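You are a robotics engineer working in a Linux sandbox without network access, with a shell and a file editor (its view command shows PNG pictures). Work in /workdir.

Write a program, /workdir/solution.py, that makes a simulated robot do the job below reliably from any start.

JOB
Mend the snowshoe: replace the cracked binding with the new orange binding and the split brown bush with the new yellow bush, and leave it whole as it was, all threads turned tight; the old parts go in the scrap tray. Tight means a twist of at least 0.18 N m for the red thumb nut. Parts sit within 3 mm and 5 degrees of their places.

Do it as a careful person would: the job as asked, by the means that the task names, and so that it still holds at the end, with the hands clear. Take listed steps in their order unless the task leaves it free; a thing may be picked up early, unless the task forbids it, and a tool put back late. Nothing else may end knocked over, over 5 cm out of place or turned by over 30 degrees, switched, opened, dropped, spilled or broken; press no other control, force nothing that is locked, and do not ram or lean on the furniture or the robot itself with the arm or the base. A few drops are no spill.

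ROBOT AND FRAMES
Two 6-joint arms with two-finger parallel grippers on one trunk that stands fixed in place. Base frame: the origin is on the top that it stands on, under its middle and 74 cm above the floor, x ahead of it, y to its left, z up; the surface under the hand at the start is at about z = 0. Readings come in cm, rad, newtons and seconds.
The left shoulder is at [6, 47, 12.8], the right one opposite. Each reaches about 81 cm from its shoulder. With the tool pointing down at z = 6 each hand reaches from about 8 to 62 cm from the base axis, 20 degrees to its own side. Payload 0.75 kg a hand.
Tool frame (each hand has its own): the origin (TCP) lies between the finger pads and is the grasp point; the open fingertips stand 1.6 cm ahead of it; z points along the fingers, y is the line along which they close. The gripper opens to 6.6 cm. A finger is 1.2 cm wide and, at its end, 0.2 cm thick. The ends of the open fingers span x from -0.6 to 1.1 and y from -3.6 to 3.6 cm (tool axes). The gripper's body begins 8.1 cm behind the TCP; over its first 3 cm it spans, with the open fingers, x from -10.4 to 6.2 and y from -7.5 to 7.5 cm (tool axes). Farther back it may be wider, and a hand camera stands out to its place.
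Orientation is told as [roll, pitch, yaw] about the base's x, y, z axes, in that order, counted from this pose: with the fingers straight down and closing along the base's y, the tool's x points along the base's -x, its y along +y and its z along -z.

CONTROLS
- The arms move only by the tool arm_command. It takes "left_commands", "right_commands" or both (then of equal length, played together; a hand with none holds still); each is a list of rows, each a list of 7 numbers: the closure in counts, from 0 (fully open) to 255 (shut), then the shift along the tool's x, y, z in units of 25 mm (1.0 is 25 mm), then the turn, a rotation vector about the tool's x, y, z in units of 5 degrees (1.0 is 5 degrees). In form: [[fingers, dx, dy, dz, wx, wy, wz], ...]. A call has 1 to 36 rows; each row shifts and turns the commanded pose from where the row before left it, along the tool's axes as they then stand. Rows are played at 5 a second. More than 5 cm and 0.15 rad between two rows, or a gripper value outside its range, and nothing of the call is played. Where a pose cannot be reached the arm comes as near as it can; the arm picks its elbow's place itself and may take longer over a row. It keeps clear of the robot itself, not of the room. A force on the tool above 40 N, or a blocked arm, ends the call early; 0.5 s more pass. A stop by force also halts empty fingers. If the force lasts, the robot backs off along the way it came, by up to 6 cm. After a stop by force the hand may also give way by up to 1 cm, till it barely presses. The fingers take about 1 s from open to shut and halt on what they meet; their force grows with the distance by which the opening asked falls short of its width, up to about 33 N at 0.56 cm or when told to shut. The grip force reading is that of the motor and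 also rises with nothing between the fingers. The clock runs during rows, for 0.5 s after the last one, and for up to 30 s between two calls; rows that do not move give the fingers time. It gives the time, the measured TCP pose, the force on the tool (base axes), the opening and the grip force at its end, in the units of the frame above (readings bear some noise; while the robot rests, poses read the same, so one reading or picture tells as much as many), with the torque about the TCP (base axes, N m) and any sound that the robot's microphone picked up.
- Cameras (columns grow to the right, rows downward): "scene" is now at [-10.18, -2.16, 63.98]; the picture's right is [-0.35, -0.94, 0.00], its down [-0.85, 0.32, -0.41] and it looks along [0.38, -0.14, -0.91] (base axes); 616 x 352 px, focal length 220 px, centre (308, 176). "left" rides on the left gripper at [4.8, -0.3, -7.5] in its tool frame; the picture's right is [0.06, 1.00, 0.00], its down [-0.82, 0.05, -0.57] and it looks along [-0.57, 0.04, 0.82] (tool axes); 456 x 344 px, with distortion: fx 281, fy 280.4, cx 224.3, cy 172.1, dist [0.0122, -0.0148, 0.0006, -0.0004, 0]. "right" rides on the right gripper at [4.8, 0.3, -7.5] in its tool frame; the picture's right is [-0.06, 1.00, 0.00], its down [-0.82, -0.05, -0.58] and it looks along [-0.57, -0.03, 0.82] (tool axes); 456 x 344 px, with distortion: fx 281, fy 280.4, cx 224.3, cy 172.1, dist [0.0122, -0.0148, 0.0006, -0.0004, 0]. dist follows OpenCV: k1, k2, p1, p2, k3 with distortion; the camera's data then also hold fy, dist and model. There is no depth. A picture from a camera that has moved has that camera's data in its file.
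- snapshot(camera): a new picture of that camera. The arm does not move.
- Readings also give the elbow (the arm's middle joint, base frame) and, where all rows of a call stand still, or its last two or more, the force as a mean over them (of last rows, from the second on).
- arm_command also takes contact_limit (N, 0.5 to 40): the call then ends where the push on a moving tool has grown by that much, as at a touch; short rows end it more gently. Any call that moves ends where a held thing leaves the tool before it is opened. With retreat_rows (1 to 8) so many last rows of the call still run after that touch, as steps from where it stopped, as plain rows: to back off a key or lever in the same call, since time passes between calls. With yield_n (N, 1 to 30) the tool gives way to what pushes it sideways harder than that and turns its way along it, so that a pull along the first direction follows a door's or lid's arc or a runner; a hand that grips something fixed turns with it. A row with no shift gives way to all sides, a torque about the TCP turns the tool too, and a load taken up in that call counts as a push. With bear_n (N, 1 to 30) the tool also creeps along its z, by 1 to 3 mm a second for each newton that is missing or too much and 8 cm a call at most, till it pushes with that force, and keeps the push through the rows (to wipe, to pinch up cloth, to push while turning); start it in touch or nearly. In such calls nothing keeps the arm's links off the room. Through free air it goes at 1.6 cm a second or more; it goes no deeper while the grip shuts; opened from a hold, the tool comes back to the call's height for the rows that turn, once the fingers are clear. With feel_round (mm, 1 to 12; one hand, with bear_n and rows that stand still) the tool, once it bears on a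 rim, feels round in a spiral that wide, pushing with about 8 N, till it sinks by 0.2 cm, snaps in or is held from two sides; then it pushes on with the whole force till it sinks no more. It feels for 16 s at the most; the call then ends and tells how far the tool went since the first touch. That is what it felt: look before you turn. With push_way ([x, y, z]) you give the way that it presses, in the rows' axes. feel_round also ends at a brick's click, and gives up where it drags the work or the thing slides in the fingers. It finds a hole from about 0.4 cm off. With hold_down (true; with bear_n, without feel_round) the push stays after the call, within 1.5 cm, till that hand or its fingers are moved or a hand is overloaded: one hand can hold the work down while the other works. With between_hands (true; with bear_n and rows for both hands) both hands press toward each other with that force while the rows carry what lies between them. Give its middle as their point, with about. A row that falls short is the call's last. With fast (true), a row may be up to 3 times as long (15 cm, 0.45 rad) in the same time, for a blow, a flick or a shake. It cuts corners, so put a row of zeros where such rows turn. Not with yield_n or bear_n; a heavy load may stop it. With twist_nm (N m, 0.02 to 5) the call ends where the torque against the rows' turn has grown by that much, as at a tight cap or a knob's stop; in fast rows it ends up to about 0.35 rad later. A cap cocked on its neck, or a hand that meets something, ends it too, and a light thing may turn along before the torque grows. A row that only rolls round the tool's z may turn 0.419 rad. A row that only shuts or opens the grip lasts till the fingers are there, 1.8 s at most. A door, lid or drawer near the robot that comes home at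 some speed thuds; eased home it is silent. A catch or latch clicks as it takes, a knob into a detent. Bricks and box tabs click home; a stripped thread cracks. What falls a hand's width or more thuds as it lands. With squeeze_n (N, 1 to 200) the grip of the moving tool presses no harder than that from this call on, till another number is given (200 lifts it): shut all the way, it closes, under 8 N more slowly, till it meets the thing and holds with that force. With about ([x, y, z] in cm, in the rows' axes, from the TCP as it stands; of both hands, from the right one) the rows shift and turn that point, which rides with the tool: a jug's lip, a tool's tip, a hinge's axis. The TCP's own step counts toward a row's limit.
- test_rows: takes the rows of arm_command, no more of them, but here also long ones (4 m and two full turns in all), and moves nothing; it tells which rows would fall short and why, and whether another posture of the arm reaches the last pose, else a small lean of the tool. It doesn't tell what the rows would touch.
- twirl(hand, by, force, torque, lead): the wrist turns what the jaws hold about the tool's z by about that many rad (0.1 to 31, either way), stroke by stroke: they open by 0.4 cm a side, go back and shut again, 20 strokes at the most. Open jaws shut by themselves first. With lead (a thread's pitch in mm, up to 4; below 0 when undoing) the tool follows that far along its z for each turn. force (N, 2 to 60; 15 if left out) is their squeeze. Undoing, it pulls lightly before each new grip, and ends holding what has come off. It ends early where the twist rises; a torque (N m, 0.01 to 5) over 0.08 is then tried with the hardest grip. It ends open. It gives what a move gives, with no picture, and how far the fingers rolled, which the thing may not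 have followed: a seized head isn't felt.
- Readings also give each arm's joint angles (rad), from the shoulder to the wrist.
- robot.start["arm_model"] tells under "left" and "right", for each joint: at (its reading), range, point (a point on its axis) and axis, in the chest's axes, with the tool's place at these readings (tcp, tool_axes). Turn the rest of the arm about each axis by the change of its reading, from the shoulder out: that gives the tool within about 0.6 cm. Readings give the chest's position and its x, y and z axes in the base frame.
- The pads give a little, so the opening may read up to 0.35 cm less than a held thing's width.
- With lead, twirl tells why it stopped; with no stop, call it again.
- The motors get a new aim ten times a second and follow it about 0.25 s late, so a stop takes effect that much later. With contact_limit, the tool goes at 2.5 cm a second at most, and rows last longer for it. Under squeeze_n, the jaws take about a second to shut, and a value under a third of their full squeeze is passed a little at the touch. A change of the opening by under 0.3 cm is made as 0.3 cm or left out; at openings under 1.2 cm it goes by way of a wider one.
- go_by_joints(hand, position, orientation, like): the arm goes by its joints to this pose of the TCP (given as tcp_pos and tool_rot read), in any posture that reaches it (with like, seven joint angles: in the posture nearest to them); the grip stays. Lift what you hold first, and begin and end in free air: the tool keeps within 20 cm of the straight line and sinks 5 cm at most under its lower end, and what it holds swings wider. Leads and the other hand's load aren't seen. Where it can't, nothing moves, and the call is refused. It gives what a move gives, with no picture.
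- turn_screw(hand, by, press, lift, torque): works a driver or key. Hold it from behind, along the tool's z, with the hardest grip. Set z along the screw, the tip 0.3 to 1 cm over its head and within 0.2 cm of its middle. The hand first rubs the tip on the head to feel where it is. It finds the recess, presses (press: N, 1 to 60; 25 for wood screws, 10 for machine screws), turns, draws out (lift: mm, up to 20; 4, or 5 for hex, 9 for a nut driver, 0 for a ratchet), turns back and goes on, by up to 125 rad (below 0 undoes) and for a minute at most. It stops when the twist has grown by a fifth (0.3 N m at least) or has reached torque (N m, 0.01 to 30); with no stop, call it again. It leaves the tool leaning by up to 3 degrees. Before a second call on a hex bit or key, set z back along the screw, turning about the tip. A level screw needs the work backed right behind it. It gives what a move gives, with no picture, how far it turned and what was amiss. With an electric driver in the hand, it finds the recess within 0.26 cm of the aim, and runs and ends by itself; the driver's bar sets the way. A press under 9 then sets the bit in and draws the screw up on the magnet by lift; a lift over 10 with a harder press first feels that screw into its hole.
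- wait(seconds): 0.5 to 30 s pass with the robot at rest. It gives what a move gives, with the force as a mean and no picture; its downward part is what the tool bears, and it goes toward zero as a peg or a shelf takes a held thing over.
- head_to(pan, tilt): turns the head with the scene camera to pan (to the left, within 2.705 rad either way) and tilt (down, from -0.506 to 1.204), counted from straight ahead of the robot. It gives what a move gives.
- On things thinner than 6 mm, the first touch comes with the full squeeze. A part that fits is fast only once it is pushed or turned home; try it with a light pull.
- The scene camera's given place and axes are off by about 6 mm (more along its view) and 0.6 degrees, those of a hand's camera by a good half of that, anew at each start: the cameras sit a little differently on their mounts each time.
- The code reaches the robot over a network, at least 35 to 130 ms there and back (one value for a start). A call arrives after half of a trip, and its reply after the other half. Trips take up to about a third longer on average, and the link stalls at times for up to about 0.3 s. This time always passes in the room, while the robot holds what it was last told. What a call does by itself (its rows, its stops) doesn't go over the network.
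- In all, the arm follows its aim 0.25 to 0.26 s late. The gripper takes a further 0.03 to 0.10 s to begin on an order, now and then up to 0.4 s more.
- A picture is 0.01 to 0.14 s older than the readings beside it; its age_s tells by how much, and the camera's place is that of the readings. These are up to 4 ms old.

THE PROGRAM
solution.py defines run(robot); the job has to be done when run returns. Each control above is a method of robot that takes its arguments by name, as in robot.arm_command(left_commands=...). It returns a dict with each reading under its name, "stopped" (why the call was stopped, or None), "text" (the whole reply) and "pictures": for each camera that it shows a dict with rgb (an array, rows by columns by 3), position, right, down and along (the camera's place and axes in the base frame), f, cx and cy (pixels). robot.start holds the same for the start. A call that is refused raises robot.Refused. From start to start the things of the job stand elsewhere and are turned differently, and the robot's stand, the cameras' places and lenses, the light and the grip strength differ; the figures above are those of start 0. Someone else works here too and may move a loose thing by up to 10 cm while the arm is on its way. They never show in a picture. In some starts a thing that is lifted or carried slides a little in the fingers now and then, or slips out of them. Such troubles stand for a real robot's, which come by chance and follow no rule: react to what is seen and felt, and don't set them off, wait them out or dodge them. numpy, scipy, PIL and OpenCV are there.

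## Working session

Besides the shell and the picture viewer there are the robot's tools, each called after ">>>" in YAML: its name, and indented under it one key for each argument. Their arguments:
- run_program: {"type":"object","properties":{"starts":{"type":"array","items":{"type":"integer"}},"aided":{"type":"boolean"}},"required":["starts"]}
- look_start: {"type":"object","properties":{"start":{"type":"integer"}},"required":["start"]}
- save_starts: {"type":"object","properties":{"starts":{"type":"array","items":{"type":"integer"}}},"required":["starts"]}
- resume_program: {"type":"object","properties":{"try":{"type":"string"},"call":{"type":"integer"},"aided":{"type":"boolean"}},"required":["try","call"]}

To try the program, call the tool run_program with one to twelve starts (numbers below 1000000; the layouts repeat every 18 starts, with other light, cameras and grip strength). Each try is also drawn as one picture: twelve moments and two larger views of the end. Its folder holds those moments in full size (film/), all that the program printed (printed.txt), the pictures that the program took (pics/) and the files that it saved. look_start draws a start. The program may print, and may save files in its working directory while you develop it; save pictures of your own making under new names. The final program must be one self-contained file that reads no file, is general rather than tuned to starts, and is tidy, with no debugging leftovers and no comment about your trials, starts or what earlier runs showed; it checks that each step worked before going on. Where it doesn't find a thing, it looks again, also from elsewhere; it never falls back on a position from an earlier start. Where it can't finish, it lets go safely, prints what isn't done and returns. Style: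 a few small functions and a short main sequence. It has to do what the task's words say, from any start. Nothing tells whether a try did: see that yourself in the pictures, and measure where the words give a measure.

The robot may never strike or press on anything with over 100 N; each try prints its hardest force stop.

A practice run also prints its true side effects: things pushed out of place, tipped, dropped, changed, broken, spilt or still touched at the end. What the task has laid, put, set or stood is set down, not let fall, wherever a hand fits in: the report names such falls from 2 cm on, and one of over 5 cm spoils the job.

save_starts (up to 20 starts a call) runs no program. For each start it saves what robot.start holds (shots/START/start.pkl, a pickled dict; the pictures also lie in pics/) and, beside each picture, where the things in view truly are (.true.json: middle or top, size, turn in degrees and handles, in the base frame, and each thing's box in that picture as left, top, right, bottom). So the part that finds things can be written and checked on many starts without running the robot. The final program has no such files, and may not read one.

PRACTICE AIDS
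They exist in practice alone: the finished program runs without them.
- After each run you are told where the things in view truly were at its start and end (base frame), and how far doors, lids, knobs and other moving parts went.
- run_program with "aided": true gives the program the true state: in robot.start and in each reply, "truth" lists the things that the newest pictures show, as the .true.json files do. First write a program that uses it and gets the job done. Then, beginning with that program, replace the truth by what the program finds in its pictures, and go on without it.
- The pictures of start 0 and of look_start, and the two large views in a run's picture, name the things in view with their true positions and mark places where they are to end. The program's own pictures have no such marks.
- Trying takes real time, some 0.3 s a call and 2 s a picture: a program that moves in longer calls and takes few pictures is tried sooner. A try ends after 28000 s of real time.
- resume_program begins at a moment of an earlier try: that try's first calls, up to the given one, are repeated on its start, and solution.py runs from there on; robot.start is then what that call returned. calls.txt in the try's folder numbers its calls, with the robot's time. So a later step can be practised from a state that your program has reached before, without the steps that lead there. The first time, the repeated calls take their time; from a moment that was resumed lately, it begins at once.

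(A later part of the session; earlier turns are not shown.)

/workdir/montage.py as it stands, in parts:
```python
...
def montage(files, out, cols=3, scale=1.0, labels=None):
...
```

```bash
cd /workdir && ls && cat core.py
```

```text
__pycache__
a1.py
a2.py
a3.py
a4.py
a5.py
a6.py
an.py
core.py
dev.py
devtools.py
exp.py
f1.py
f2.py
f3.py
f4.py
f5.py
last.sh
montage.py
pics
plot.py
runs
shots
solution.py
start0
v
views.pkl
views2.pkl
import numpy as np
from scipy.spatial.transform import Rotation as Rot

DOWN = np.diag([-1., 1, -1])
LINK_TO_TOOL = np.array([[0., 0, 1], [0, 1, 0], [-1, 0, 0]])
UP = np.array([0., 0, 1])


def turn(vector):
    return Rot.from_rotvec(vector).as_matrix()


def turn_of(matrix):
    return Rot.from_matrix(matrix).as_rotvec()


def facing(yaw, pitch=0.):
    return turn(UP * yaw) @ turn([0, pitch, 0]) @ DOWN


class Arm:
    def __init__(self, robot, side):
        self.robot, self.side = robot, side
        model = robot.start['arm_model'][side]
        chain = np.array([model['point'][i] for i in (1, 3, 5)] + [model['tcp']])
        self.shoulder = chain[0] + np.round(robot.start['chest position'], 1)
        self.links = np.linalg.norm(np.diff(chain, axis=0), axis=1)
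        self.offset = np.zeros(6)
        self.closure = 0
        self.read(robot.start)
        self.aim = self.ik(self.fk(self.q)[0] + .45 * UP, DOWN)
        self.way = np.zeros(6)
        self.trim = np.zeros((2, 6))

    def fk(self, q):
        upper = Rot.from_euler('ZY', q[..., :2]).as_matrix()
        fore = upper @ turn(q[..., 2:3] * [0, 1, 0])
        hand = fore @ Rot.from_euler('XYX', q[..., 3:]).as_matrix()
        pos = self.shoulder + sum(l * r[..., 0] for l, r in zip(self.links, (upper, fore, hand)))
        return pos, hand @ LINK_TO_TOOL

    def ik(self, pos, rot):
        a, b, c = self.links
        x, y, z = pos - c * rot[:, 2] - self.shoulder
        bend = np.arccos(np.clip((x * x + y * y + z * z - a * a - b * b) / (2 * a * b), -1, 1))
        lift = -np.arctan2(z, np.hypot(x, y)) - np.arctan2(b * np.sin(bend), a + b * np.cos(bend))
        fore = Rot.from_euler('ZY', [np.arctan2(y, x), lift + bend]).as_matrix()
        wrist = Rot.from_matrix(fore.T @ rot @ LINK_TO_TOOL.T).as_euler('XYX')
        return np.r_[np.arctan2(y, x), lift, bend, wrist]

    def read(self, reply):
        self.reply = reply
        rot = Rot.from_euler('xyz', reply[self.side + '_tool_rot']).as_matrix() @ DOWN
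        self.q = self.ik(np.array(reply[self.side + '_tcp_pos']), rot)
        self.gap = reply[self.side + '_finger_gap']

    @property
    def pose(self):
        return self.fk(self.q + self.offset)

    def joints(self, pos, rot):
        q = self.ik(np.array(pos, float), rot) - self.offset
        q[5] = (q[5] + np.pi) % (2 * np.pi) - np.pi
        return q

    def lead(self, q, way):
        fore = self.links[1] * np.cos(q[1] + q[2]) / 40
        whole = fore + self.links[0] * np.cos(q[1]) / 40
        friction = np.array([2, 17 * whole, 10 * fore, 2.5, 3.5, 3.3]) / 1000 + self.trim[0]
        return way * friction - np.array([0, 15 * whole, 3 * fore, 0, 0, 0]) / 1000 + self.trim[1]

    def send(self, rows, **options):
        for i in range(0, len(rows), 36):
            batch = [[self.closure, *map(float, row)] for row in rows[i:i + 36]]
            self.read(self.robot.arm_command(**{self.side + '_commands': batch}, **options))
            if self.reply['stopped'] or 'now the measured' in self.reply['text']:
                self.aim = self.q.copy()
                return False
        return True

    def play(self, aims, rest=1, **options):
        pos, rot = self.fk(np.array([self.aim, *aims]))
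        back = rot[:-1].transpose(0, 2, 1)
        shifts = np.einsum('nij,nj->ni', back, np.diff(pos, axis=0)) / 2.5
        turns = np.degrees(turn_of(back @ rot[1:])) / 5
        self.aim = aims[-1].copy()
        return self.send([*np.round(np.c_[shifts, turns], 7), *np.zeros((rest, 6))], **options)

    def line(self, goal, step):
        ends = self.fk(np.array([self.q, goal]) + self.offset)[0] - self.shoulder
        polar = np.c_[np.hypot(*ends.T[:2]), np.arctan2(ends[:, 1], ends[:, 0]), ends[:, 2]]
        length = np.linalg.norm(np.diff(polar, axis=0) * [1, polar[:, 0].max(), 1])
        d = goal - self.q
        swing = abs(d[5] - d[0]) + abs(d[3]) + abs(d[1] + d[2] + d[4])
        path = [self.q]
        for f in np.linspace(0, 1, int(max(length / step, swing / .125)) + 2)[1:]:
            r, angle, z = polar[0] + f * (polar[1] - polar[0])
            pos = self.shoulder + [r * np.cos(angle), r * np.sin(angle), z]
            path.append(self.joints(pos, self.fk(self.q + f * d + self.offset)[1]))

    def follow(self, path, rest=2, **options):
        way, aims = np.zeros(6), []
        moving = np.ptp(path, axis=0) > 1e-3
        for before, after in zip(path, path[1:]):
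            way = np.where(moving & (abs(after - before) > 1e-4), np.sign(after - before), way)
            aims = aims or [before + self.lead(before, way)]
            aims.append(after + self.lead(after, way))
        self.way = way
        return self.play(aims, rest, **options)

    def move(self, pos, rot, step=3., learn=True, rest=2, **options):
        path = self.line(self.joints(pos, rot), step)
        done = self.follow(path, rest, **options)
        if done and learn:
            miss = (abs(path[-1] - path[0]) > .015) * np.clip(path[-1] - self.q, -.015, .015)
            self.trim += [.1 * miss * self.way, .2 * miss]
        return done

    def steer(self, shift, joints=(3, 4)):
        slope = (self.fk(self.q + self.offset + 1e-3 * np.eye(6)[list(joints)])[0] - self.pose[0]) / 1e-3
        change = np.zeros(6)
        change[list(joints)] = np.linalg.solve(slope.T[:len(joints)], shift)
        return change

    def centre(self, spot, tol=.05, tries=5):
        for _ in range(tries):
            miss = (spot - self.pose[0])[:2]
            if np.linalg.norm(miss) < tol:
                return
            self.follow(np.array([self.q, self.q + self.steer(miss)]), 1)

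    def roll(self, to, pace=.41, rest=1, **options):
        n = int(abs(to - self.aim[5]) / pace) + 1
        self.way[5] = np.sign(to - self.aim[5])
        return self.play(np.linspace(self.aim, np.r_[self.aim[:5], to], n + 1)[1:], rest, **options)

    def jaws(self, closure, **options):
        self.closure = closure
        self.send(np.zeros((1, 6)), **options)
```

```bash
cd /workdir && cat devtools.py exp.py solution.py; cat an.py; cat last.sh
```

```text
import pickle,glob,os,numpy as np,cv2
np.set_printoptions(precision=2,suppress=True,linewidth=220)
class Log:
    def __init__(s,robot,n=0):
        s.r=robot;s.start=robot.start;s.Refused=robot.Refused;s.log=[('start',{},robot.start)];s.n=n;s.t=robot.start['time_s']
    def __getattr__(s,n):
        if n.startswith('__'):raise AttributeError(n)
        def f(**k):
            r=getattr(s.r,n)(**k);s.n+=1;s.log.append((n,k,r));s.t=r.get('time_s',s.t)
            for l in r['text'].split('\n'):
                if n!='snapshot' and not l.startswith(('time_s','left_','right_','chest','head','left joints allow','right joints allow')):print(f'      |{s.n} {l}')
            return r
        return f
    def __reduce__(s): return (int,(s.n,))
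    def save(s): pickle.dump(s.log,open('log.pkl','wb'))
def things(tr): return tr if isinstance(tr,list) else tr['things']
def show(a,tag,p=None):
    t,R=a.pose;r=a.reply;h=a.side
    print(f"{tag} #{a.robot.n} t={r['time_s']} p={t} tilt={np.round(np.degrees(R[:2,2]),1)} q5={a.q[5]:.2f} e={np.round(1000*(a.aim-a.q))} Fz={r[h+'_contact_force'][2]} Tz={r[h+'_ft_torque'][2]} gap={a.gap} ff={r[h+'_finger_force']}", '' if p is None else f'err={np.round(10*(t-p),1)}')
def truth(a,*names,cam=None):
    r=a.robot.snapshot(camera=cam or a.side);out=[t for t in things(r['truth']) if 'centre' in t]
    out=[t for t in out if any(n in t['name'] for n in names)]
    print('      T',a.robot.n,'; '.join(f"{t['name']} {t['centre']} {t['yaw']:.0f} {t['tilt']}" for t in out))
    return out
def checkpoint(robot,name,state):
    pickle.dump((robot.n,state),open(f'ck_{name}.pkl','wb'));print('== checkpoint',name,robot.n,robot.t)
def restore(run,name):
    return pickle.load(open(f'/workdir/runs/{run}/ck_{name}.pkl','rb'))
from core import *
from devtools import *
def az(a,p): return np.arctan2(p[1]-a.shoulder[1],p[0]-a.shoulder[0])
def at(p,z): return np.array([p[0],p[1],z],float)
def near(ts,p): return min(ts,key=lambda t:np.linalg.norm(np.array(t['centre'][:2])-p[:2]))
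def over(a,p,z,R,step=3):
    a.move(at(p,z),R,step);show(a,' mv',at(p,z))
def land(a,p,z,R):
    a.move(at(p,z),R,.8);show(a,' ld',at(p,z));a.centre(at(p,z));show(a,' ct',at(p,z))
def lift(a,z,step=.6):
    p,R=a.pose;a.move(at(p,z),R,step,learn=False);show(a,' up',at(p,z))
def unscrew(a,p):
    R=facing(az(a,p));over(a,p,11,R);p=np.array(near(truth(a,'nut','shoe'),p)['centre'])
    a.jaws(100);a.roll(2.9);R=facing(az(a,p)-2.9);land(a,p,5.55,R)
    for i in range(8):
        a.jaws(255);a.roll(-2.9);show(a,'stroke')
        if i==7:break
        a.jaws(115);a.roll(2.9)
        if i in(2,4):land(a,p,5.6+.1*i,R)
    lift(a,9);truth(a,'nut','shoe');a.roll(0)
def put(a,p,z,high=9):
    R=facing(az(a,p));over(a,p,high,R);a.move(at(p,z),R,.8,learn=False);show(a,' put',at(p,z));a.jaws(70);truth(a,'nut','bush','bind');lift(a,high,1.5)
def pull(a,p,yaw):
    R=facing(yaw);over(a,p,9,R);p=np.array(near(truth(a,'bush'),p)['centre']);a.jaws(100);land(a,p,4.25,R);a.jaws(255);show(a,'grip')
    for z in (4.6,5.0,5.6,6.5,9):
        a.move(at(p,z),R,.3,learn=False);show(a,' pull',at(p,z));truth(a,'bush','shoe')
def resume(robot,run,name):
    n,state=restore(run,name);robot=Log(robot,n)
    for a in state:
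        if hasattr(a,'robot'):a.robot=robot
    return robot,state
def park(a):
    way=a.way.copy();way[1]=0
    a.play([a.aim+a.lead(a.q,way)*[0,1,0,0,0,0]-a.lead(a.q,a.way)*[0,1,0,0,0,0]],0);a.way=way
def named(a,name,cam=None):
    return [t for t in truth(a,name,cam=cam)][0]
def down(a,p,z,R,step=.3):
    a.move(at(p,z),R,step,learn=False);show(a,' dn',at(p,z))
def pick(a,name,p,z,high=9):
    R=facing(az(a,p));over(a,p,high,R);p=np.array(near(truth(a,name),p)['centre']);a.jaws(80);land(a,p,z,R);a.jaws(255);show(a,'grip');lift(a,high,1.5)
def align(a,name,S,z,R):
    p=np.array(S,float)
    for i in range(2):
        a.move(at(p,z),R,.8);park(a);a.centre(at(p,z));show(a,' al',at(p,z));c=np.array(near(truth(a,name),S)['centre']);p=a.pose[0]+S-c
    a.centre(at(p,z));return p,a.pose[0][2]-c[2]
import sys; sys.path.insert(0,'/workdir')
from exp import *
def search(a,depth,radius,roll,turns=2,n=16):
    q=a.q.copy();path=[]
    sink=a.steer([0,0,-depth],(3,4,1))
    way=np.array([0,1,0,0,0,0.]);base=q+a.lead(q,way);aims=[base]
    for f in np.linspace(0,1,3)[1:]:aims.append(base+sink*f)
    for i in range(1,n+1):
        w=2*np.pi*turns*i/n;r=radius*min(1,1.5*i/n)
        aims.append(base+sink+a.steer([r*np.cos(w),r*np.sin(w)])+np.eye(6)[5]*roll*np.arcsin(np.sin(2*np.pi*i/n))/(np.pi/2))
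    aims.append(base+sink)
    a.play(aims,1)
def run(robot):
    robot,(a,b)=resume(robot,'013_start4','bushes');a.trim=np.zeros((2,6))
    N=np.array([26.7,-4.7,0]);R=facing(0)
    a.move(at(N,7),R);land(a,N,4.45,R);a.jaws(255);show(a,'grip');z0=a.pose[0][2];tip=z0+2.2
    lift(a,z0+1.2,.4);truth(a,'new yellow','shoe');ref=a.pose[0].copy()
    for name,off in[(n,o) for n in('plain','roll','spiral','both') for o in([0,0],[.15,0],[0,.2],[-.2,-.15],[.3,0])]:
        lift(a,tip+1.,.5);t=truth(a,'shoe')[0]['centre']
        p=ref+[*off,0];a.move(at(p,tip+.3),R,.4);a.centre(p);s=a.pose[0].copy()
        d=s[2]-tip+.3
        search(a,d,.35*(name in('spiral','both')),.45*(name in('roll','both')),n=16 if name!='plain' else 1)
        e=a.pose[0].copy();show(a,'   ')
        print('RESULT',name,off,'start',np.round(10*(s-at(ref,tip)),1),'end',np.round(10*(e-at(ref,tip)),1))
        if e[2]<tip-.12:
            a.move(at(e,tip-1),R,.4,learn=False);show(a,'   in?');
            if a.pose[0][2]<tip-.5: ref=.5*ref+.5*a.pose[0];print('IN')
    robot.save()
import pickle, numpy as np, cv2
from dev import *
from scipy.optimize import least_squares
np.set_printoptions(precision=2,suppress=True,linewidth=200,sign=' ')
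def load(run):
    log=pickle.load(open(f'runs/{run}/log.pkl','rb'));st=log[0][2];K={h:Kin(st,h) for h in ('left','right')}
    V=[];last=st;prev=st
    for n,k,r in log[1:]:
        if n=='snapshot':
            h=k['camera'];c=r['pictures'][h]
            v=dict(h=h,cam=c,truth=r.get('truth'),r=last)
            if h!='scene':
                p=np.array(last[h+'_tcp_pos']);R=rmat(last[h+'_tool_rot']);v.update(p=p,R=R,q=K[h].ik(p,R,np.array(last[h+'_joint angles'])[J]),gap=last[h+'_finger_gap'])
                v['dq']=v['q']-np.array(prev[h+'_joint angles'])[J]
            V.append(v)
        elif 'time_s' in r: prev,last=last,r
    return st,K,V
def camT(c): return Rot.from_matrix(np.array([c['right'],c['down'],c['along']]).T).as_matrix(),np.array(c['position'])
def proj(c,X):
    x=X[...,:2]/X[...,2:];r2=(x**2).sum(-1,keepdims=True);k1,k2,p1,p2,_=c.get('dist',np.zeros(5))
    a,b=x[...,:1],x[...,1:]
    d=x*(1+k1*r2+k2*r2**2)+np.concatenate([2*p1*a*b+p2*(r2+2*a*a),p1*(r2+2*b*b)+2*p2*a*b],-1)
    return d*[c['f'],c.get('fy',c['f'])]+[c['cx'],c['cy']]
def things(tr): return tr if isinstance(tr,list) else tr['things']
def nut_holes(rgb):
    f=cv2.GaussianBlur(rgb.astype(np.float32),(0,0),.7);r,g,b=f[...,0],f[...,1],f[...,2]
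    m=((r>1.5*g)&(r>1.4*b)&(r>50)&(g<b+0.12*r)).astype(np.uint8)
    cs,_=cv2.findContours(m,cv2.RETR_EXTERNAL,cv2.CHAIN_APPROX_NONE);out=[]
    for c in cs:
        if cv2.contourArea(c)<200:continue
        full=np.zeros_like(m);cv2.fillPoly(full,[cv2.convexHull(c)],1)
        d=cv2.distanceTransform(full,cv2.DIST_L2,3)
        red=r-g;top=np.percentile(red[full>0],70)
        hole=((red<.6*top)&(d>.35*d.max())).astype(np.uint8)
        n,lab,stt,cen=cv2.connectedComponentsWithStats(hole)
        best=[i for i in range(1,n) if stt[i,4]>8 and d[lab==i].min()>.35*d.max()+1]
        if len(best)==1: out.append(cen[best[0]])
    return out
#!/bin/bash
d=$(ls -d runs/* | tail -1); echo $d
python3 - $d "$@" <<'P'
import sys,glob,cv2
from montage import montage
fs=[f for f in sorted(glob.glob(sys.argv[1]+'/pics/*.png')) if '/000_' not in f]
if len(sys.argv)>2: fs=eval('fs['+sys.argv[2]+']')
ims=[cv2.imread(f) if 'scene' in f else cv2.rotate(cv2.imread(f),cv2.ROTATE_180) for f in fs]
montage(ims,'v/a.png',4 if len(ims)>6 else 3,1,[f[-14:] for f in fs])
P
```

```bash
cd /workdir && cat a4.py a5.py a6.py; cat dev.py; cat montage.py plot.py; ls runs; ls shots/0 shots/0/pics
```

```text
from an import *
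from scipy import ndimage as ni
from montage import montage
import scipy.sparse as sp
V=pickle.load(open('views.pkl','rb'))
for run in set(v['run'] for v in V):
  for h in ('left','right'):
    vs=[v for v in V if v['run']==run and v['h']==h]
    s=np.percentile(np.array([v['cam']['rgb'].max(2) for v in vs]),85,axis=0)
    m=cv2.dilate((s<110).astype(np.uint8),np.ones((7,7)))
    for v in vs:v['mask']=m
G=np.array([[2.5,26,.6],[5.9,21.5,.6],[8.7,10.5,.6],[8.8,-1.5,.6],[7.8,-8.5,.6],[5.5,-14,2.5],[2,-17.3,4.5]]);rad=.7
def ring(G): 
    P=np.r_[G,G[::-1]*[-1,1,1]];return P,np.roll(P,-1,0)
A,B=ring(G);SEG=[];FR=[]
for i in range(14):
    L=np.linalg.norm(A[i]-B[i]);n=int((L-1.6)/.5)
    for f in np.linspace(.8/L,1-.8/L,n):
        for sg in(1,-1):SEG.append((i,sg));FR.append(f)
SEG=np.array(SEG);FR=np.array(FR)
def sil(G,rad,pc,idx=slice(None)):
    A,B=ring(G);a,b=A[SEG[idx,0]],B[SEG[idx,0]];s=a+(b-a)*FR[idx,None]
    n=np.cross(b-a,s-pc);n*=SEG[idx,1:]/np.linalg.norm(n,axis=1)[:,None]
    return s+n*rad,n,b-a,s
def measure(v,reach):
    X,n,t,s=sil(G,rad,v['pc']);c=v['cam']
    P=lambda X:proj(c,(X-v['pc'])@v['Rc'])
    Xc=(X-v['pc'])@v['Rc'];u=P(X);tt=P(X+.01*t)-u;nn=tt[:,::-1]*[1,-1];nn/=np.linalg.norm(nn,axis=1)[:,None];nn*=np.sign(((P(X+.1*n)-u)*nn).sum(1))[:,None]
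    ok=(Xc[:,2]>3)&(np.abs(Xc[:,:2]/Xc[:,2:]).max(1)<1)
    f=c['rgb'].astype(np.float32);bl=ni.gaussian_filter(f[...,2]-f[...,0],.6)
    d=np.arange(-reach-3,reach+3.1,.5);pts=u[:,None]+nn[:,None]*d[None,:,None]
    S=lambda im,o,cv:ni.map_coordinates(im,[pts[...,1],pts[...,0]],order=o,cval=cv)
    pr=S(bl,1,0);ok&=S(v['mask'],0,1).max(1)==0
    # inner value 2.5 px inside, outer value 2.5 px outside
    k=5;inn=pr[:,:-2*k];out=pr[:,2*k:];sc=(inn-out)*(inn>15)*(out<-25)
    j=sc.argmax(1);r=np.arange(len(j));ok&=sc[r,j]>35
    win=pr[r[:,None],j[:,None]+np.arange(2*k+1)]
    fr=np.clip((win-win[:,-1:])/(win[:,:1]-win[:,-1:]+1e-6),0,1)
    e=d[j]+(fr.sum(1)-.5)*.5
    i=np.nonzero(ok)[0]
    ctr=s*[1,0,0]+np.c_[0*FR,np.clip(s[:,1],-8,18),s[:,2]]
    v['m']=(i,(u+nn*e[:,None])[i],nn[i]);v['cls']=(((s-ctr)*n).sum(1)>0)[i]*1+2*(n[:,2]>0)[i];v['nz']=n[i,2];v['bg']=win[i,-1]
def resid(v,G,rad,x=np.zeros(6)):
    i,u,nn=v['m'];pc=v['pc']+x[3:];Rc=rv2m(x[:3]/20)@v['Rc']
    X=sil(G,rad,pc,i)[0]
    return ((proj(v['cam'],(X-pc)@Rc)-u)*nn).sum(1)
if __name__=='__main__':
  for v in V: v['Rc0'],v['pc0']=v['Rc'],v['pc'];v['holes']=[]
  nuts=np.array([[5.8,0,5.2],[-5.8,0,5.2]])
  for v in V:
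    uv=proj(v['cam'],(nuts-v['pc'])@v['Rc'])
    for u in nut_holes(v['cam']['rgb']):
        i=np.argmin(np.linalg.norm(uv-u,axis=1))
        if np.linalg.norm(uv[i]-u)<4:v['holes'].append((nuts[i],u))
  def full(v,g,x):
    r=resid(v,g[:21].reshape(7,3),g[21],x);pc=v['pc']+x[3:];Rc=rv2m(x[:3]/20)@v['Rc']
    return np.concatenate([r]+[3*(proj(v['cam'],(X-pc)@Rc)-u) for X,u in v['holes']]+[(pc-v['pc0'])/.15,m2rv(Rc@v['Rc0'].T)/.006])
  for it,reach in enumerate([14,10,7,5,4,3,3,3,3,3,3,3]):
    g=np.r_[G.ravel(),rad];H=np.eye(22)*1;b=np.zeros(22);keep=[]
    for v in V:
        measure(v,reach);r=full(v,g,np.zeros(6));w=1/(1+(r/(reach/5))**2);w[-6:]=1
        Jg=np.array([(full(v,g+1e-4*e,np.zeros(6))-r)/1e-4 for e in np.eye(22)]).T;Jx=np.array([(full(v,g,1e-4*e)-r)/1e-4 for e in np.eye(6)]).T
        Hx=np.linalg.inv(Jx.T*w@Jx);C=Jg.T*w@Jx;bx=Jx.T*w@r
        H+=Jg.T*w@Jg-C@Hx@C.T;b+=Jg.T*w@r-C@Hx@bx;keep.append((Hx,C,bx))
    dg=-np.linalg.solve(H,b);g+=dg;G=g[:21].reshape(7,3);rad=g[21]
    for v,(Hx,C,bx) in zip(V,keep):
        x=-Hx@(bx+C.T@dg);v['pc']=v['pc']+x[3:];v['Rc']=rv2m(x[:3]/20)@v['Rc']
    r=np.concatenate([resid(v,G,rad) for v in V]);print(it,len(r),np.median(np.abs(r)),rad)
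  print(G)
  pickle.dump((V,G,rad),open('views2.pkl','wb'))
from an import *
import a4,sys
from a4 import resid
V,G,rad=pickle.load(open('views2.pkl','rb'))
runs=['005_start4','005_start22','005_start7'];KK={};C0={}
for r in runs:
    st,K,_=load(r);KK[r]=K;C0[r]=np.array([t['centre'] for t in things(st['truth']) if t['name']=='red thumb nut']).mean(0)*[1,1,0]
# per view information
def full(v,x):
    r=resid(v,G,rad,x);pc=v['pc']+x[3:];Rc=rv2m(x[:3]/20)@v['Rc']
    return np.concatenate([r]+[3*(proj(v['cam'],(X-pc)@Rc)-u) for X,u in v['holes']])
for v in V:
    r=full(v,np.zeros(6));w=1/(1+(r/.5)**2);Jx=np.array([(full(v,1e-4*e)-r)/1e-4 for e in np.eye(6)]).T
    H=Jx.T*w@Jx/1.0+np.eye(6)*1e-3;v['x0']=-np.linalg.solve(H+np.eye(6),Jx.T*w@r)
    v['cov']=np.linalg.inv(H);v['W']=np.linalg.cholesky(np.linalg.inv(v['cov']+np.eye(6)*.02**2)).T
    k=KK[v['run']][v['h']];_,_,Jm=k.fk(v['q'],True)
    # crude gravity torque: masses at the forearm middle, wrist and tool
    v['Jz']=Jm[2]/40
def campose(v,x,mode):
    k=KK[v['run']][v['h']];q=v['q']+x[:6]
    if 'g' in mode:q=q+x[12:18]*v['Jz']
    if 'b' in mode:q=q+x[18:24]*np.sign(v['dq'])
    p,R=k.fk(q);p=p+R@x[9:12]*20;R=R@rv2m(x[6:9])
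    return R@v['Rtc'],p+R@v['ptc']
for run in runs:
  vs=[v for v in V if v['run']==run]
  for mode in ['','s','sg','sgb']:
    def res(x,raw=False):
        out=[];Rs=rv2m(x[48:51]*([1,1,1] if 's' in mode else [0,0,1]));ps=C0[run]+x[51:54]*20*([0,0,0])
        for v in vs:
            Rc,pc=campose(v,x[:24] if v['h']=='right' else x[24:48],mode);Rc=Rs.T@Rc;pc=Rs.T@(pc-ps)
            d=np.r_[20*m2rv(Rc@v['Rc'].T),pc-v['pc']]-v['x0'];out.append(d if raw else v['W']@d)
        return np.array(out) if raw else np.r_[np.ravel(out),x*10]
    s=least_squares(res,np.zeros(54),loss='soft_l1');x=s.x
    print(run,mode,'cost %.0f'%s.cost,'shoe',(x[48:54]*1000).round(1), 'mad',np.median(np.abs(res(x,True)),0)*10)
    for o in(0,24):print('      ',np.round(x[o:o+24]*1000).astype(int).reshape(4,6).tolist())
from an import *
import a4,sys
from a4 import resid
V,G,rad=pickle.load(open('views2.pkl','rb'))
runs=['005_start7','005_start4'];KK={};C0={}
for r in runs:
    st,K,_=load(r);KK[r]=K;C0[r]=np.array([t['centre'] for t in things(st['truth']) if t['name']=='red thumb nut']).mean(0)*[1,1,0]
def full(v,x):
    r=resid(v,G,rad,x);pc=v['pc']+x[3:];Rc=rv2m(x[:3]/20)@v['Rc']
    return np.concatenate([r]+[3*(proj(v['cam'],(X-pc)@Rc)-u) for X,u in v['holes']])
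V=[v for v in V if v['run'] in runs]
for v in V:
    r=full(v,np.zeros(6));w=1/(1+(r/.5)**2);Jx=np.array([(full(v,1e-4*e)-r)/1e-4 for e in np.eye(6)]).T
    H=Jx.T*w@Jx/1.0+np.eye(6)*1e-3;v['x0']=-np.linalg.solve(H+np.eye(6),Jx.T*w@r)
    v['cov']=np.linalg.inv(H);v['W']=np.linalg.cholesky(np.linalg.inv(v['cov']+np.eye(6)*.02**2)).T
    k=KK[v['run']][v['h']];_,_,Jm=k.fk(v['q'],True);v['Jz']=Jm[2]/40
def fkv(k,Q,T=None,W=None):
    n=len(Q);R=np.tile(np.eye(3),(n,1,1));t=np.zeros((n,3))
    for i in range(6):
        ax=k.ax[i] if W is None else rv2m(W[i])@k.ax[i]
        Ri=Rot.from_rotvec(ax*(Q[:,i:i+1]-k.at[i])).as_matrix();pt=k.pt[i]+(0 if T is None else T[i])
        t=t+np.einsum('nij,nj->ni',R,pt-Ri@pt);R=R@Ri
    return R@k.tcp+t,R@k.R
for run in runs:
 for h in('right','left'):
  vs=[v for v in V if v['run']==run and v['h']==h];k=KK[run][h]
  A=lambda n:np.array([v[n] for v in vs]);Q=A('q');Jz=A('Jz');S=np.sign(A('dq'));Rtc=A('Rtc');ptc=A('ptc');Rm=A('Rc');pm=A('pc');x0=A('x0');W=A('W')
  for mode in ['','t','g','k','l','a','b','gk','gl','ga','tgk','gkl']:
    def res(x,raw=False):
        o=lambda c:float(c in mode)
        q=Q+x[:6]+o('g')*x[12:18]*Jz+o('b')*x[18:24]*S+o('k')*x[24:30]*(Q-Q.mean(0))
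        p,R=fkv(k,q,o('l')*20*x[36:54].reshape(6,3),o('a')*x[54:72].reshape(6,3));p=p+R@x[9:12]*20;R=R@rv2m(x[6:9])
        Rc=R@Rtc;pc=p+np.einsum('nij,nj->ni',R,ptc)
        Rs=rv2m(x[30:33]*[o('t'),o('t'),1]);ps=C0[run]+x[33:36]*20*[1,1,o('t')]
        Rc=Rs.T@Rc;pc=(pc-ps)@Rs
        d=np.c_[20*Rot.from_matrix(Rc@Rm.transpose(0,2,1)).as_rotvec(),pc-pm]-x0
        return d if raw else np.r_[np.einsum('nij,nj->ni',W,d).ravel(),x*10]
    s=least_squares(res,np.zeros(72),loss='soft_l1');x=s.x;X=np.round(x*1000).astype(int)
    print(run,h,len(vs),mode.ljust(4),'cost %.0f'%s.cost,'mad',np.median(np.abs(res(x,True)),0)*10,X[:6],X[6:12],*[f'{c}{X[sl].tolist()}' for c,sl in(('g',slice(12,18)),('k',slice(24,30)),('b',slice(18,24)),('t',slice(30,36))) if c in mode])
import numpy as np, pickle, time
from scipy.spatial.transform import Rotation as Rot
R0=np.diag([-1.,1,-1])
def rmat(rpy): return Rot.from_euler('xyz',rpy).as_matrix()@R0
def rpy(R): return Rot.from_matrix(R@R0).as_euler('xyz')
def rv2m(v): return Rot.from_rotvec(v).as_matrix()
def m2rv(R): return Rot.from_matrix(R).as_rotvec()
J=[0,1,3,4,5,6]
class Kin:
    def __init__(s,start,h):
        m=start['arm_model'][h]
        s.at=np.array(m['at'])[J]; s.pt=np.array(m['point'])[J]+[0,0,12.8]
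        s.ax=np.array(m['axis'])[J]; s.ax/=np.linalg.norm(s.ax,axis=1)[:,None]
        s.tcp=np.array(m['tcp'])+[0,0,12.8]; s.R=Rot.from_matrix(np.array(m['tool_axes']).T).as_matrix()
    def fk(s,q,jac=False):
        R=np.eye(3);t=np.zeros(3);A=[];P=[]
        for i in range(6):
            A.append(R@s.ax[i]);P.append(R@s.pt[i]+t)
            Ri=rv2m(s.ax[i]*(q[i]-s.at[i]))
            t=t+R@(s.pt[i]-Ri@s.pt[i]);R=R@Ri
        p=R@s.tcp+t
        if jac:
            A=np.array(A);P=np.array(P)
            return p,R@s.R,np.vstack([np.cross(A,p-P).T,A.T])
        return p,R@s.R
    def ik(s,p,R,q):
        q=np.array(q,float)
        for _ in range(50):
            p0,Ra,Jm=s.fk(q,True)
            e=np.r_[p-p0,20*m2rv(R@Ra.T)]
            if np.linalg.norm(e)<1e-4:break
            Jm[3:]*=20
            d=np.linalg.solve(Jm.T@Jm+0.01*np.eye(6),Jm.T@e)
            q+=d*min(1,0.3/np.abs(d).max())
        return q
class Log:
    def __init__(s,robot):
        s.r=robot;s.start=robot.start;s.Refused=robot.Refused;s.log=[('start',{},robot.start)]
    def __getattr__(s,n):
        def f(**k):
            r=getattr(s.r,n)(**k); s.log.append((n,k,r)); return r
        return f
    def save(s): pickle.dump(s.log,open('log.pkl','wb'))
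class Arm:
    def __init__(s,robot,h):
        s.r=robot;s.h=h;s.k=Kin(robot.start,h);s.grip=0;s.take(robot.start);s.cp,s.cR=s.p.copy(),s.R.copy();s.qc=s.q.copy()
    def take(s,r):
        h=s.h;s.last=r
        s.p=np.array(r[h+'_tcp_pos'],float);s.R=rmat(r[h+'_tool_rot']);s.qr=np.array(r[h+'_joint angles'])[J]
        s.q=s.k.ik(s.p,s.R,s.qr);s.F=np.array(r.get(h+'_mean force',r[h+'_contact_force']));s.T=np.array(r[h+'_ft_torque']);s.gap=r[h+'_finger_gap']
        return r
    def path(s,poses,hold=2,step=3.0,**kw):
        rows=[];p0,Ra=s.cp,s.cR
        for p,R in poses:
            rv=m2rv(Ra.T@R)
            n=int(max(1,np.ceil(np.linalg.norm(p-p0)/step),np.ceil(np.linalg.norm(rv)/0.14)))
            for i in range(n):
                rows.append([s.grip,*(Ra.T@(p-p0)/n/2.5),*(np.degrees(rv/n)/5)])
                Ra=Ra@rv2m(rv/n)
            p0=p
        rows+=[[s.grip,0,0,0,0,0,0]]*hold
        while rows:
            r=s.r.arm_command(**{s.h+'_commands':[list(map(float,x)) for x in rows[:36]]},**kw);rows=rows[36:]
        s.cp,s.cR=np.array(p0,float),Ra;s.qc=s.k.ik(s.cp,s.cR,s.qc)
        return s.take(r)
    def go(s,p,R,**kw): return s.path([(np.array(p,float),R)],**kw)
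    def goq(s,q,**kw): return s.path([s.k.fk(q)],**kw)
    def snap(s): return s.r.snapshot(camera=s.h)
def things(tr): return tr if isinstance(tr,list) else tr['things']
class CArm(Arm):
    def __init__(s,robot,h,d):
        s.d=np.array(d)*1e-3;super().__init__(robot,h)
    def true(s): return s.k.fk(s.q+s.d)
    def qfor(s,p,R): return s.k.ik(np.array(p,float),R,s.q+s.d)-s.d
    def to(s,p,R,bias=0,**kw): return s.goq(s.qfor(p,R)+bias,**kw)
    def resync(s): s.cp,s.cR,s.qc=s.p.copy(),s.R.copy(),s.q.copy()
    def fine(s,p,R,n=5,tol=.08):
        qd=s.qfor(p,R)
        for i in range(n):
            if np.linalg.norm((s.true()[0]-p)*[1,1,.5])<tol:break
            s.goq(s.qc+(qd-s.q),hold=1);s.show('  fine',p)
    def show(s,tag,p=None):
        t,R=s.true();r=s.last
        print(f"{tag} t={r['time_s']} p={np.round(t,2)} tilt={np.round(np.degrees(R[:2,2]),1)} q5={s.q[5]:.2f} e={np.round(1000*(s.qc-s.q))} F={np.round(s.F,1)} T={s.T} gap={s.gap} ff={r[s.h+'_finger_force']} stop={r['stopped']}", '' if p is None else f'err={np.round(10*(t-p),1)}')
        known=('time_s','left_','right_','chest','head','left joints','right joints')
        for l in r['text'].split('\n'):
            if not l.startswith(known):print('      |',l)
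    def tr(s,*names):
        r=s.snap()
        for t in things(r['truth']):
            if 'centre' in t and any(n in t['name'] for n in names):print('      T',t['name'],t['centre'],t['yaw'],t['tilt'])
    def roll(s,by,rise=0,step=.3,hold=1,**kw):
        n=int(np.ceil(abs(by)/step))
        rows=[[s.grip,0,0,-rise/n/2.5,0,0,float(np.degrees(by/n)/5)]]*n+[[s.grip,0,0,0,0,0,0]]*hold
        r=s.r.arm_command(**{s.h+'_commands':rows},**kw)
        s.cp=s.cp-s.cR[:,2]*rise;s.cR=s.cR@rv2m([0,0,by]);q=s.qc.copy();q[5]+=by;s.qc=s.k.ik(s.cp,s.cR,q)
        s.take(r)
        if r['stopped']:s.resync()
    def jaw(s,g,n=1,**kw): s.grip=g;s.path([],hold=n,**kw)
    def level(s,p,R,n=6,tol=.07):
        # lateral + tilt with the shoulder left where it is
        for i in range(n):
            t,Rt,Jm=s.k.fk(s.q+s.d,True)
            e=np.r_[(p-t)[:2],m2rv(R@Rt.T)]
            if np.linalg.norm(e[:2])<tol and np.linalg.norm(e[2:4])<.012:break
            dq=np.zeros(6);dq[[0,2,3,4,5]]=np.linalg.solve(Jm[[0,1,3,4,5]][:,[0,2,3,4,5]],e)
            s.goq(s.qc+dq,hold=1);s.show('  lev',p)
    def shoulder(s,dz,**kw):
        Jm=s.k.fk(s.q+s.d,True)[2];s.goq(s.qc+np.eye(6)[1]*dz/Jm[2,1],hold=1,**kw)
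    def vert(s,p,R,e1):
        q=s.qfor(p,R);c=s.qc+q-s.q;c[1]=q[1]+e1;s.goq(c,step=.7)
def resumed(robot,run):
    st=pickle.load(open(f'/workdir/runs/{run}/log.pkl','rb'))
    print('resume keys',[k for k in robot.start if not k.startswith(('left','right'))])
    s=dict([r for n,k,r in st if 'time_s' in r][-1]);s['arm_model']=st[0][2]['arm_model'];s.update(robot.start);robot.start=s
import sys, cv2, numpy as np
def montage(files, out, cols=3, scale=1.0, labels=None):
    ims=[cv2.imread(f) if isinstance(f,str) else f for f in files]
    ims=[cv2.resize(i,None,fx=scale,fy=scale,interpolation=cv2.INTER_CUBIC) for i in ims]
    h=max(i.shape[0] for i in ims); w=max(i.shape[1] for i in ims)
    rows=(len(ims)+cols-1)//cols
    M=np.zeros((rows*h,cols*w,3),np.uint8)
    for k,i in enumerate(ims):
        i=i.copy()
        lab = labels[k] if labels else (files[k][-28:] if isinstance(files[k],str) else str(k))
        cv2.putText(i,lab,(3,12),cv2.FONT_HERSHEY_SIMPLEX,0.4,(0,255,0),1)
        M[(k//cols)*h:(k//cols)*h+i.shape[0],(k%cols)*w:(k%cols)*w+i.shape[1]]=i
    cv2.imwrite(out,M)
if __name__=="__main__":
    montage(sys.argv[4:],sys.argv[1],int(sys.argv[2]),float(sys.argv[3]))
import numpy as np,cv2
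def plots(panels,out,cols=3,W=420,H=300):
    rows=(len(panels)+cols-1)//cols;im=np.full((rows*H,cols*W,3),255,np.uint8)
    C=[(0,0,220),(220,0,0),(0,150,0),(0,140,220),(150,0,150),(120,120,0)]
    for k,(title,curves) in enumerate(panels):
        x0,y0=k%cols*W,k//cols*H
        X=np.concatenate([np.asarray(c[0],float) for c in curves]);Y=np.concatenate([np.asarray(c[1],float) for c in curves])
        f=lambda x,y:(int(x0+35+(x-X.min())/(np.ptp(X)+1e-9)*(W-45)),int(y0+H-20-(y-Y.min())/(np.ptp(Y)+1e-9)*(H-40)))
        for y in np.linspace(Y.min(),Y.max(),5):cv2.line(im,f(X.min(),y),f(X.max(),y),(220,220,220));cv2.putText(im,'%.3g'%y,(x0,f(0,y)[1]),0,.35,(0,0,0))
        for x in np.linspace(X.min(),X.max(),5):cv2.putText(im,'%.3g'%x,(f(x,0)[0]-12,y0+H-5),0,.35,(0,0,0))
        cv2.putText(im,title,(x0+40,y0+12),0,.45,(0,0,0))
        for c,(x,y) in zip(C,curves):
            pts=[f(a,b) for a,b in zip(x,y)];cv2.polylines(im,[np.array(pts)],False,c)
            for p in pts:cv2.circle(im,p,2,c,-1)
    cv2.imwrite(out,im)
002_start0
003_start0
004_start0
005_start22
005_start4
005_start7
006_start4
007_start4
008_start4
009_start4
010_start22
010_start4
011_start4
012_start4
013_start4
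014_start4
shots/0:
pics
start.pkl

shots/0/pics:
000_left.json
000_left.png
000_left.true.json
000_right.json
000_right.png
000_right.true.json
000_scene.json
000_scene.png
000_scene.true.json
```

View /workdir/start0/pics/000_scene.png

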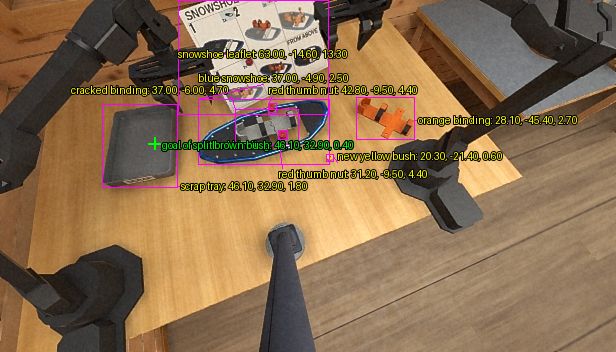

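```bash
cd /workdir && for r in 011_start4 012_start4 013_start4 014_start4 009_start4; do echo $r $(ls runs/$r/pics/*.png | wc -l); done; python3 - <<'P'
import glob,cv2
from montage import montage
fs=sorted(glob.glob('runs/011_start4/pics/*.png'))
fs=[f for f in fs if '/000_' not in f]
print(len(fs))
fs=fs[::2][:16]
montage([cv2.rotate(cv2.imread(f),cv2.ROTATE_180) for f in fs],'v/a.png',4,1,[f[-14:] for f in fs])
P
```

```text
011_start4 23
012_start4 15
013_start4 41
014_start4 22
009_start4 15
20
```

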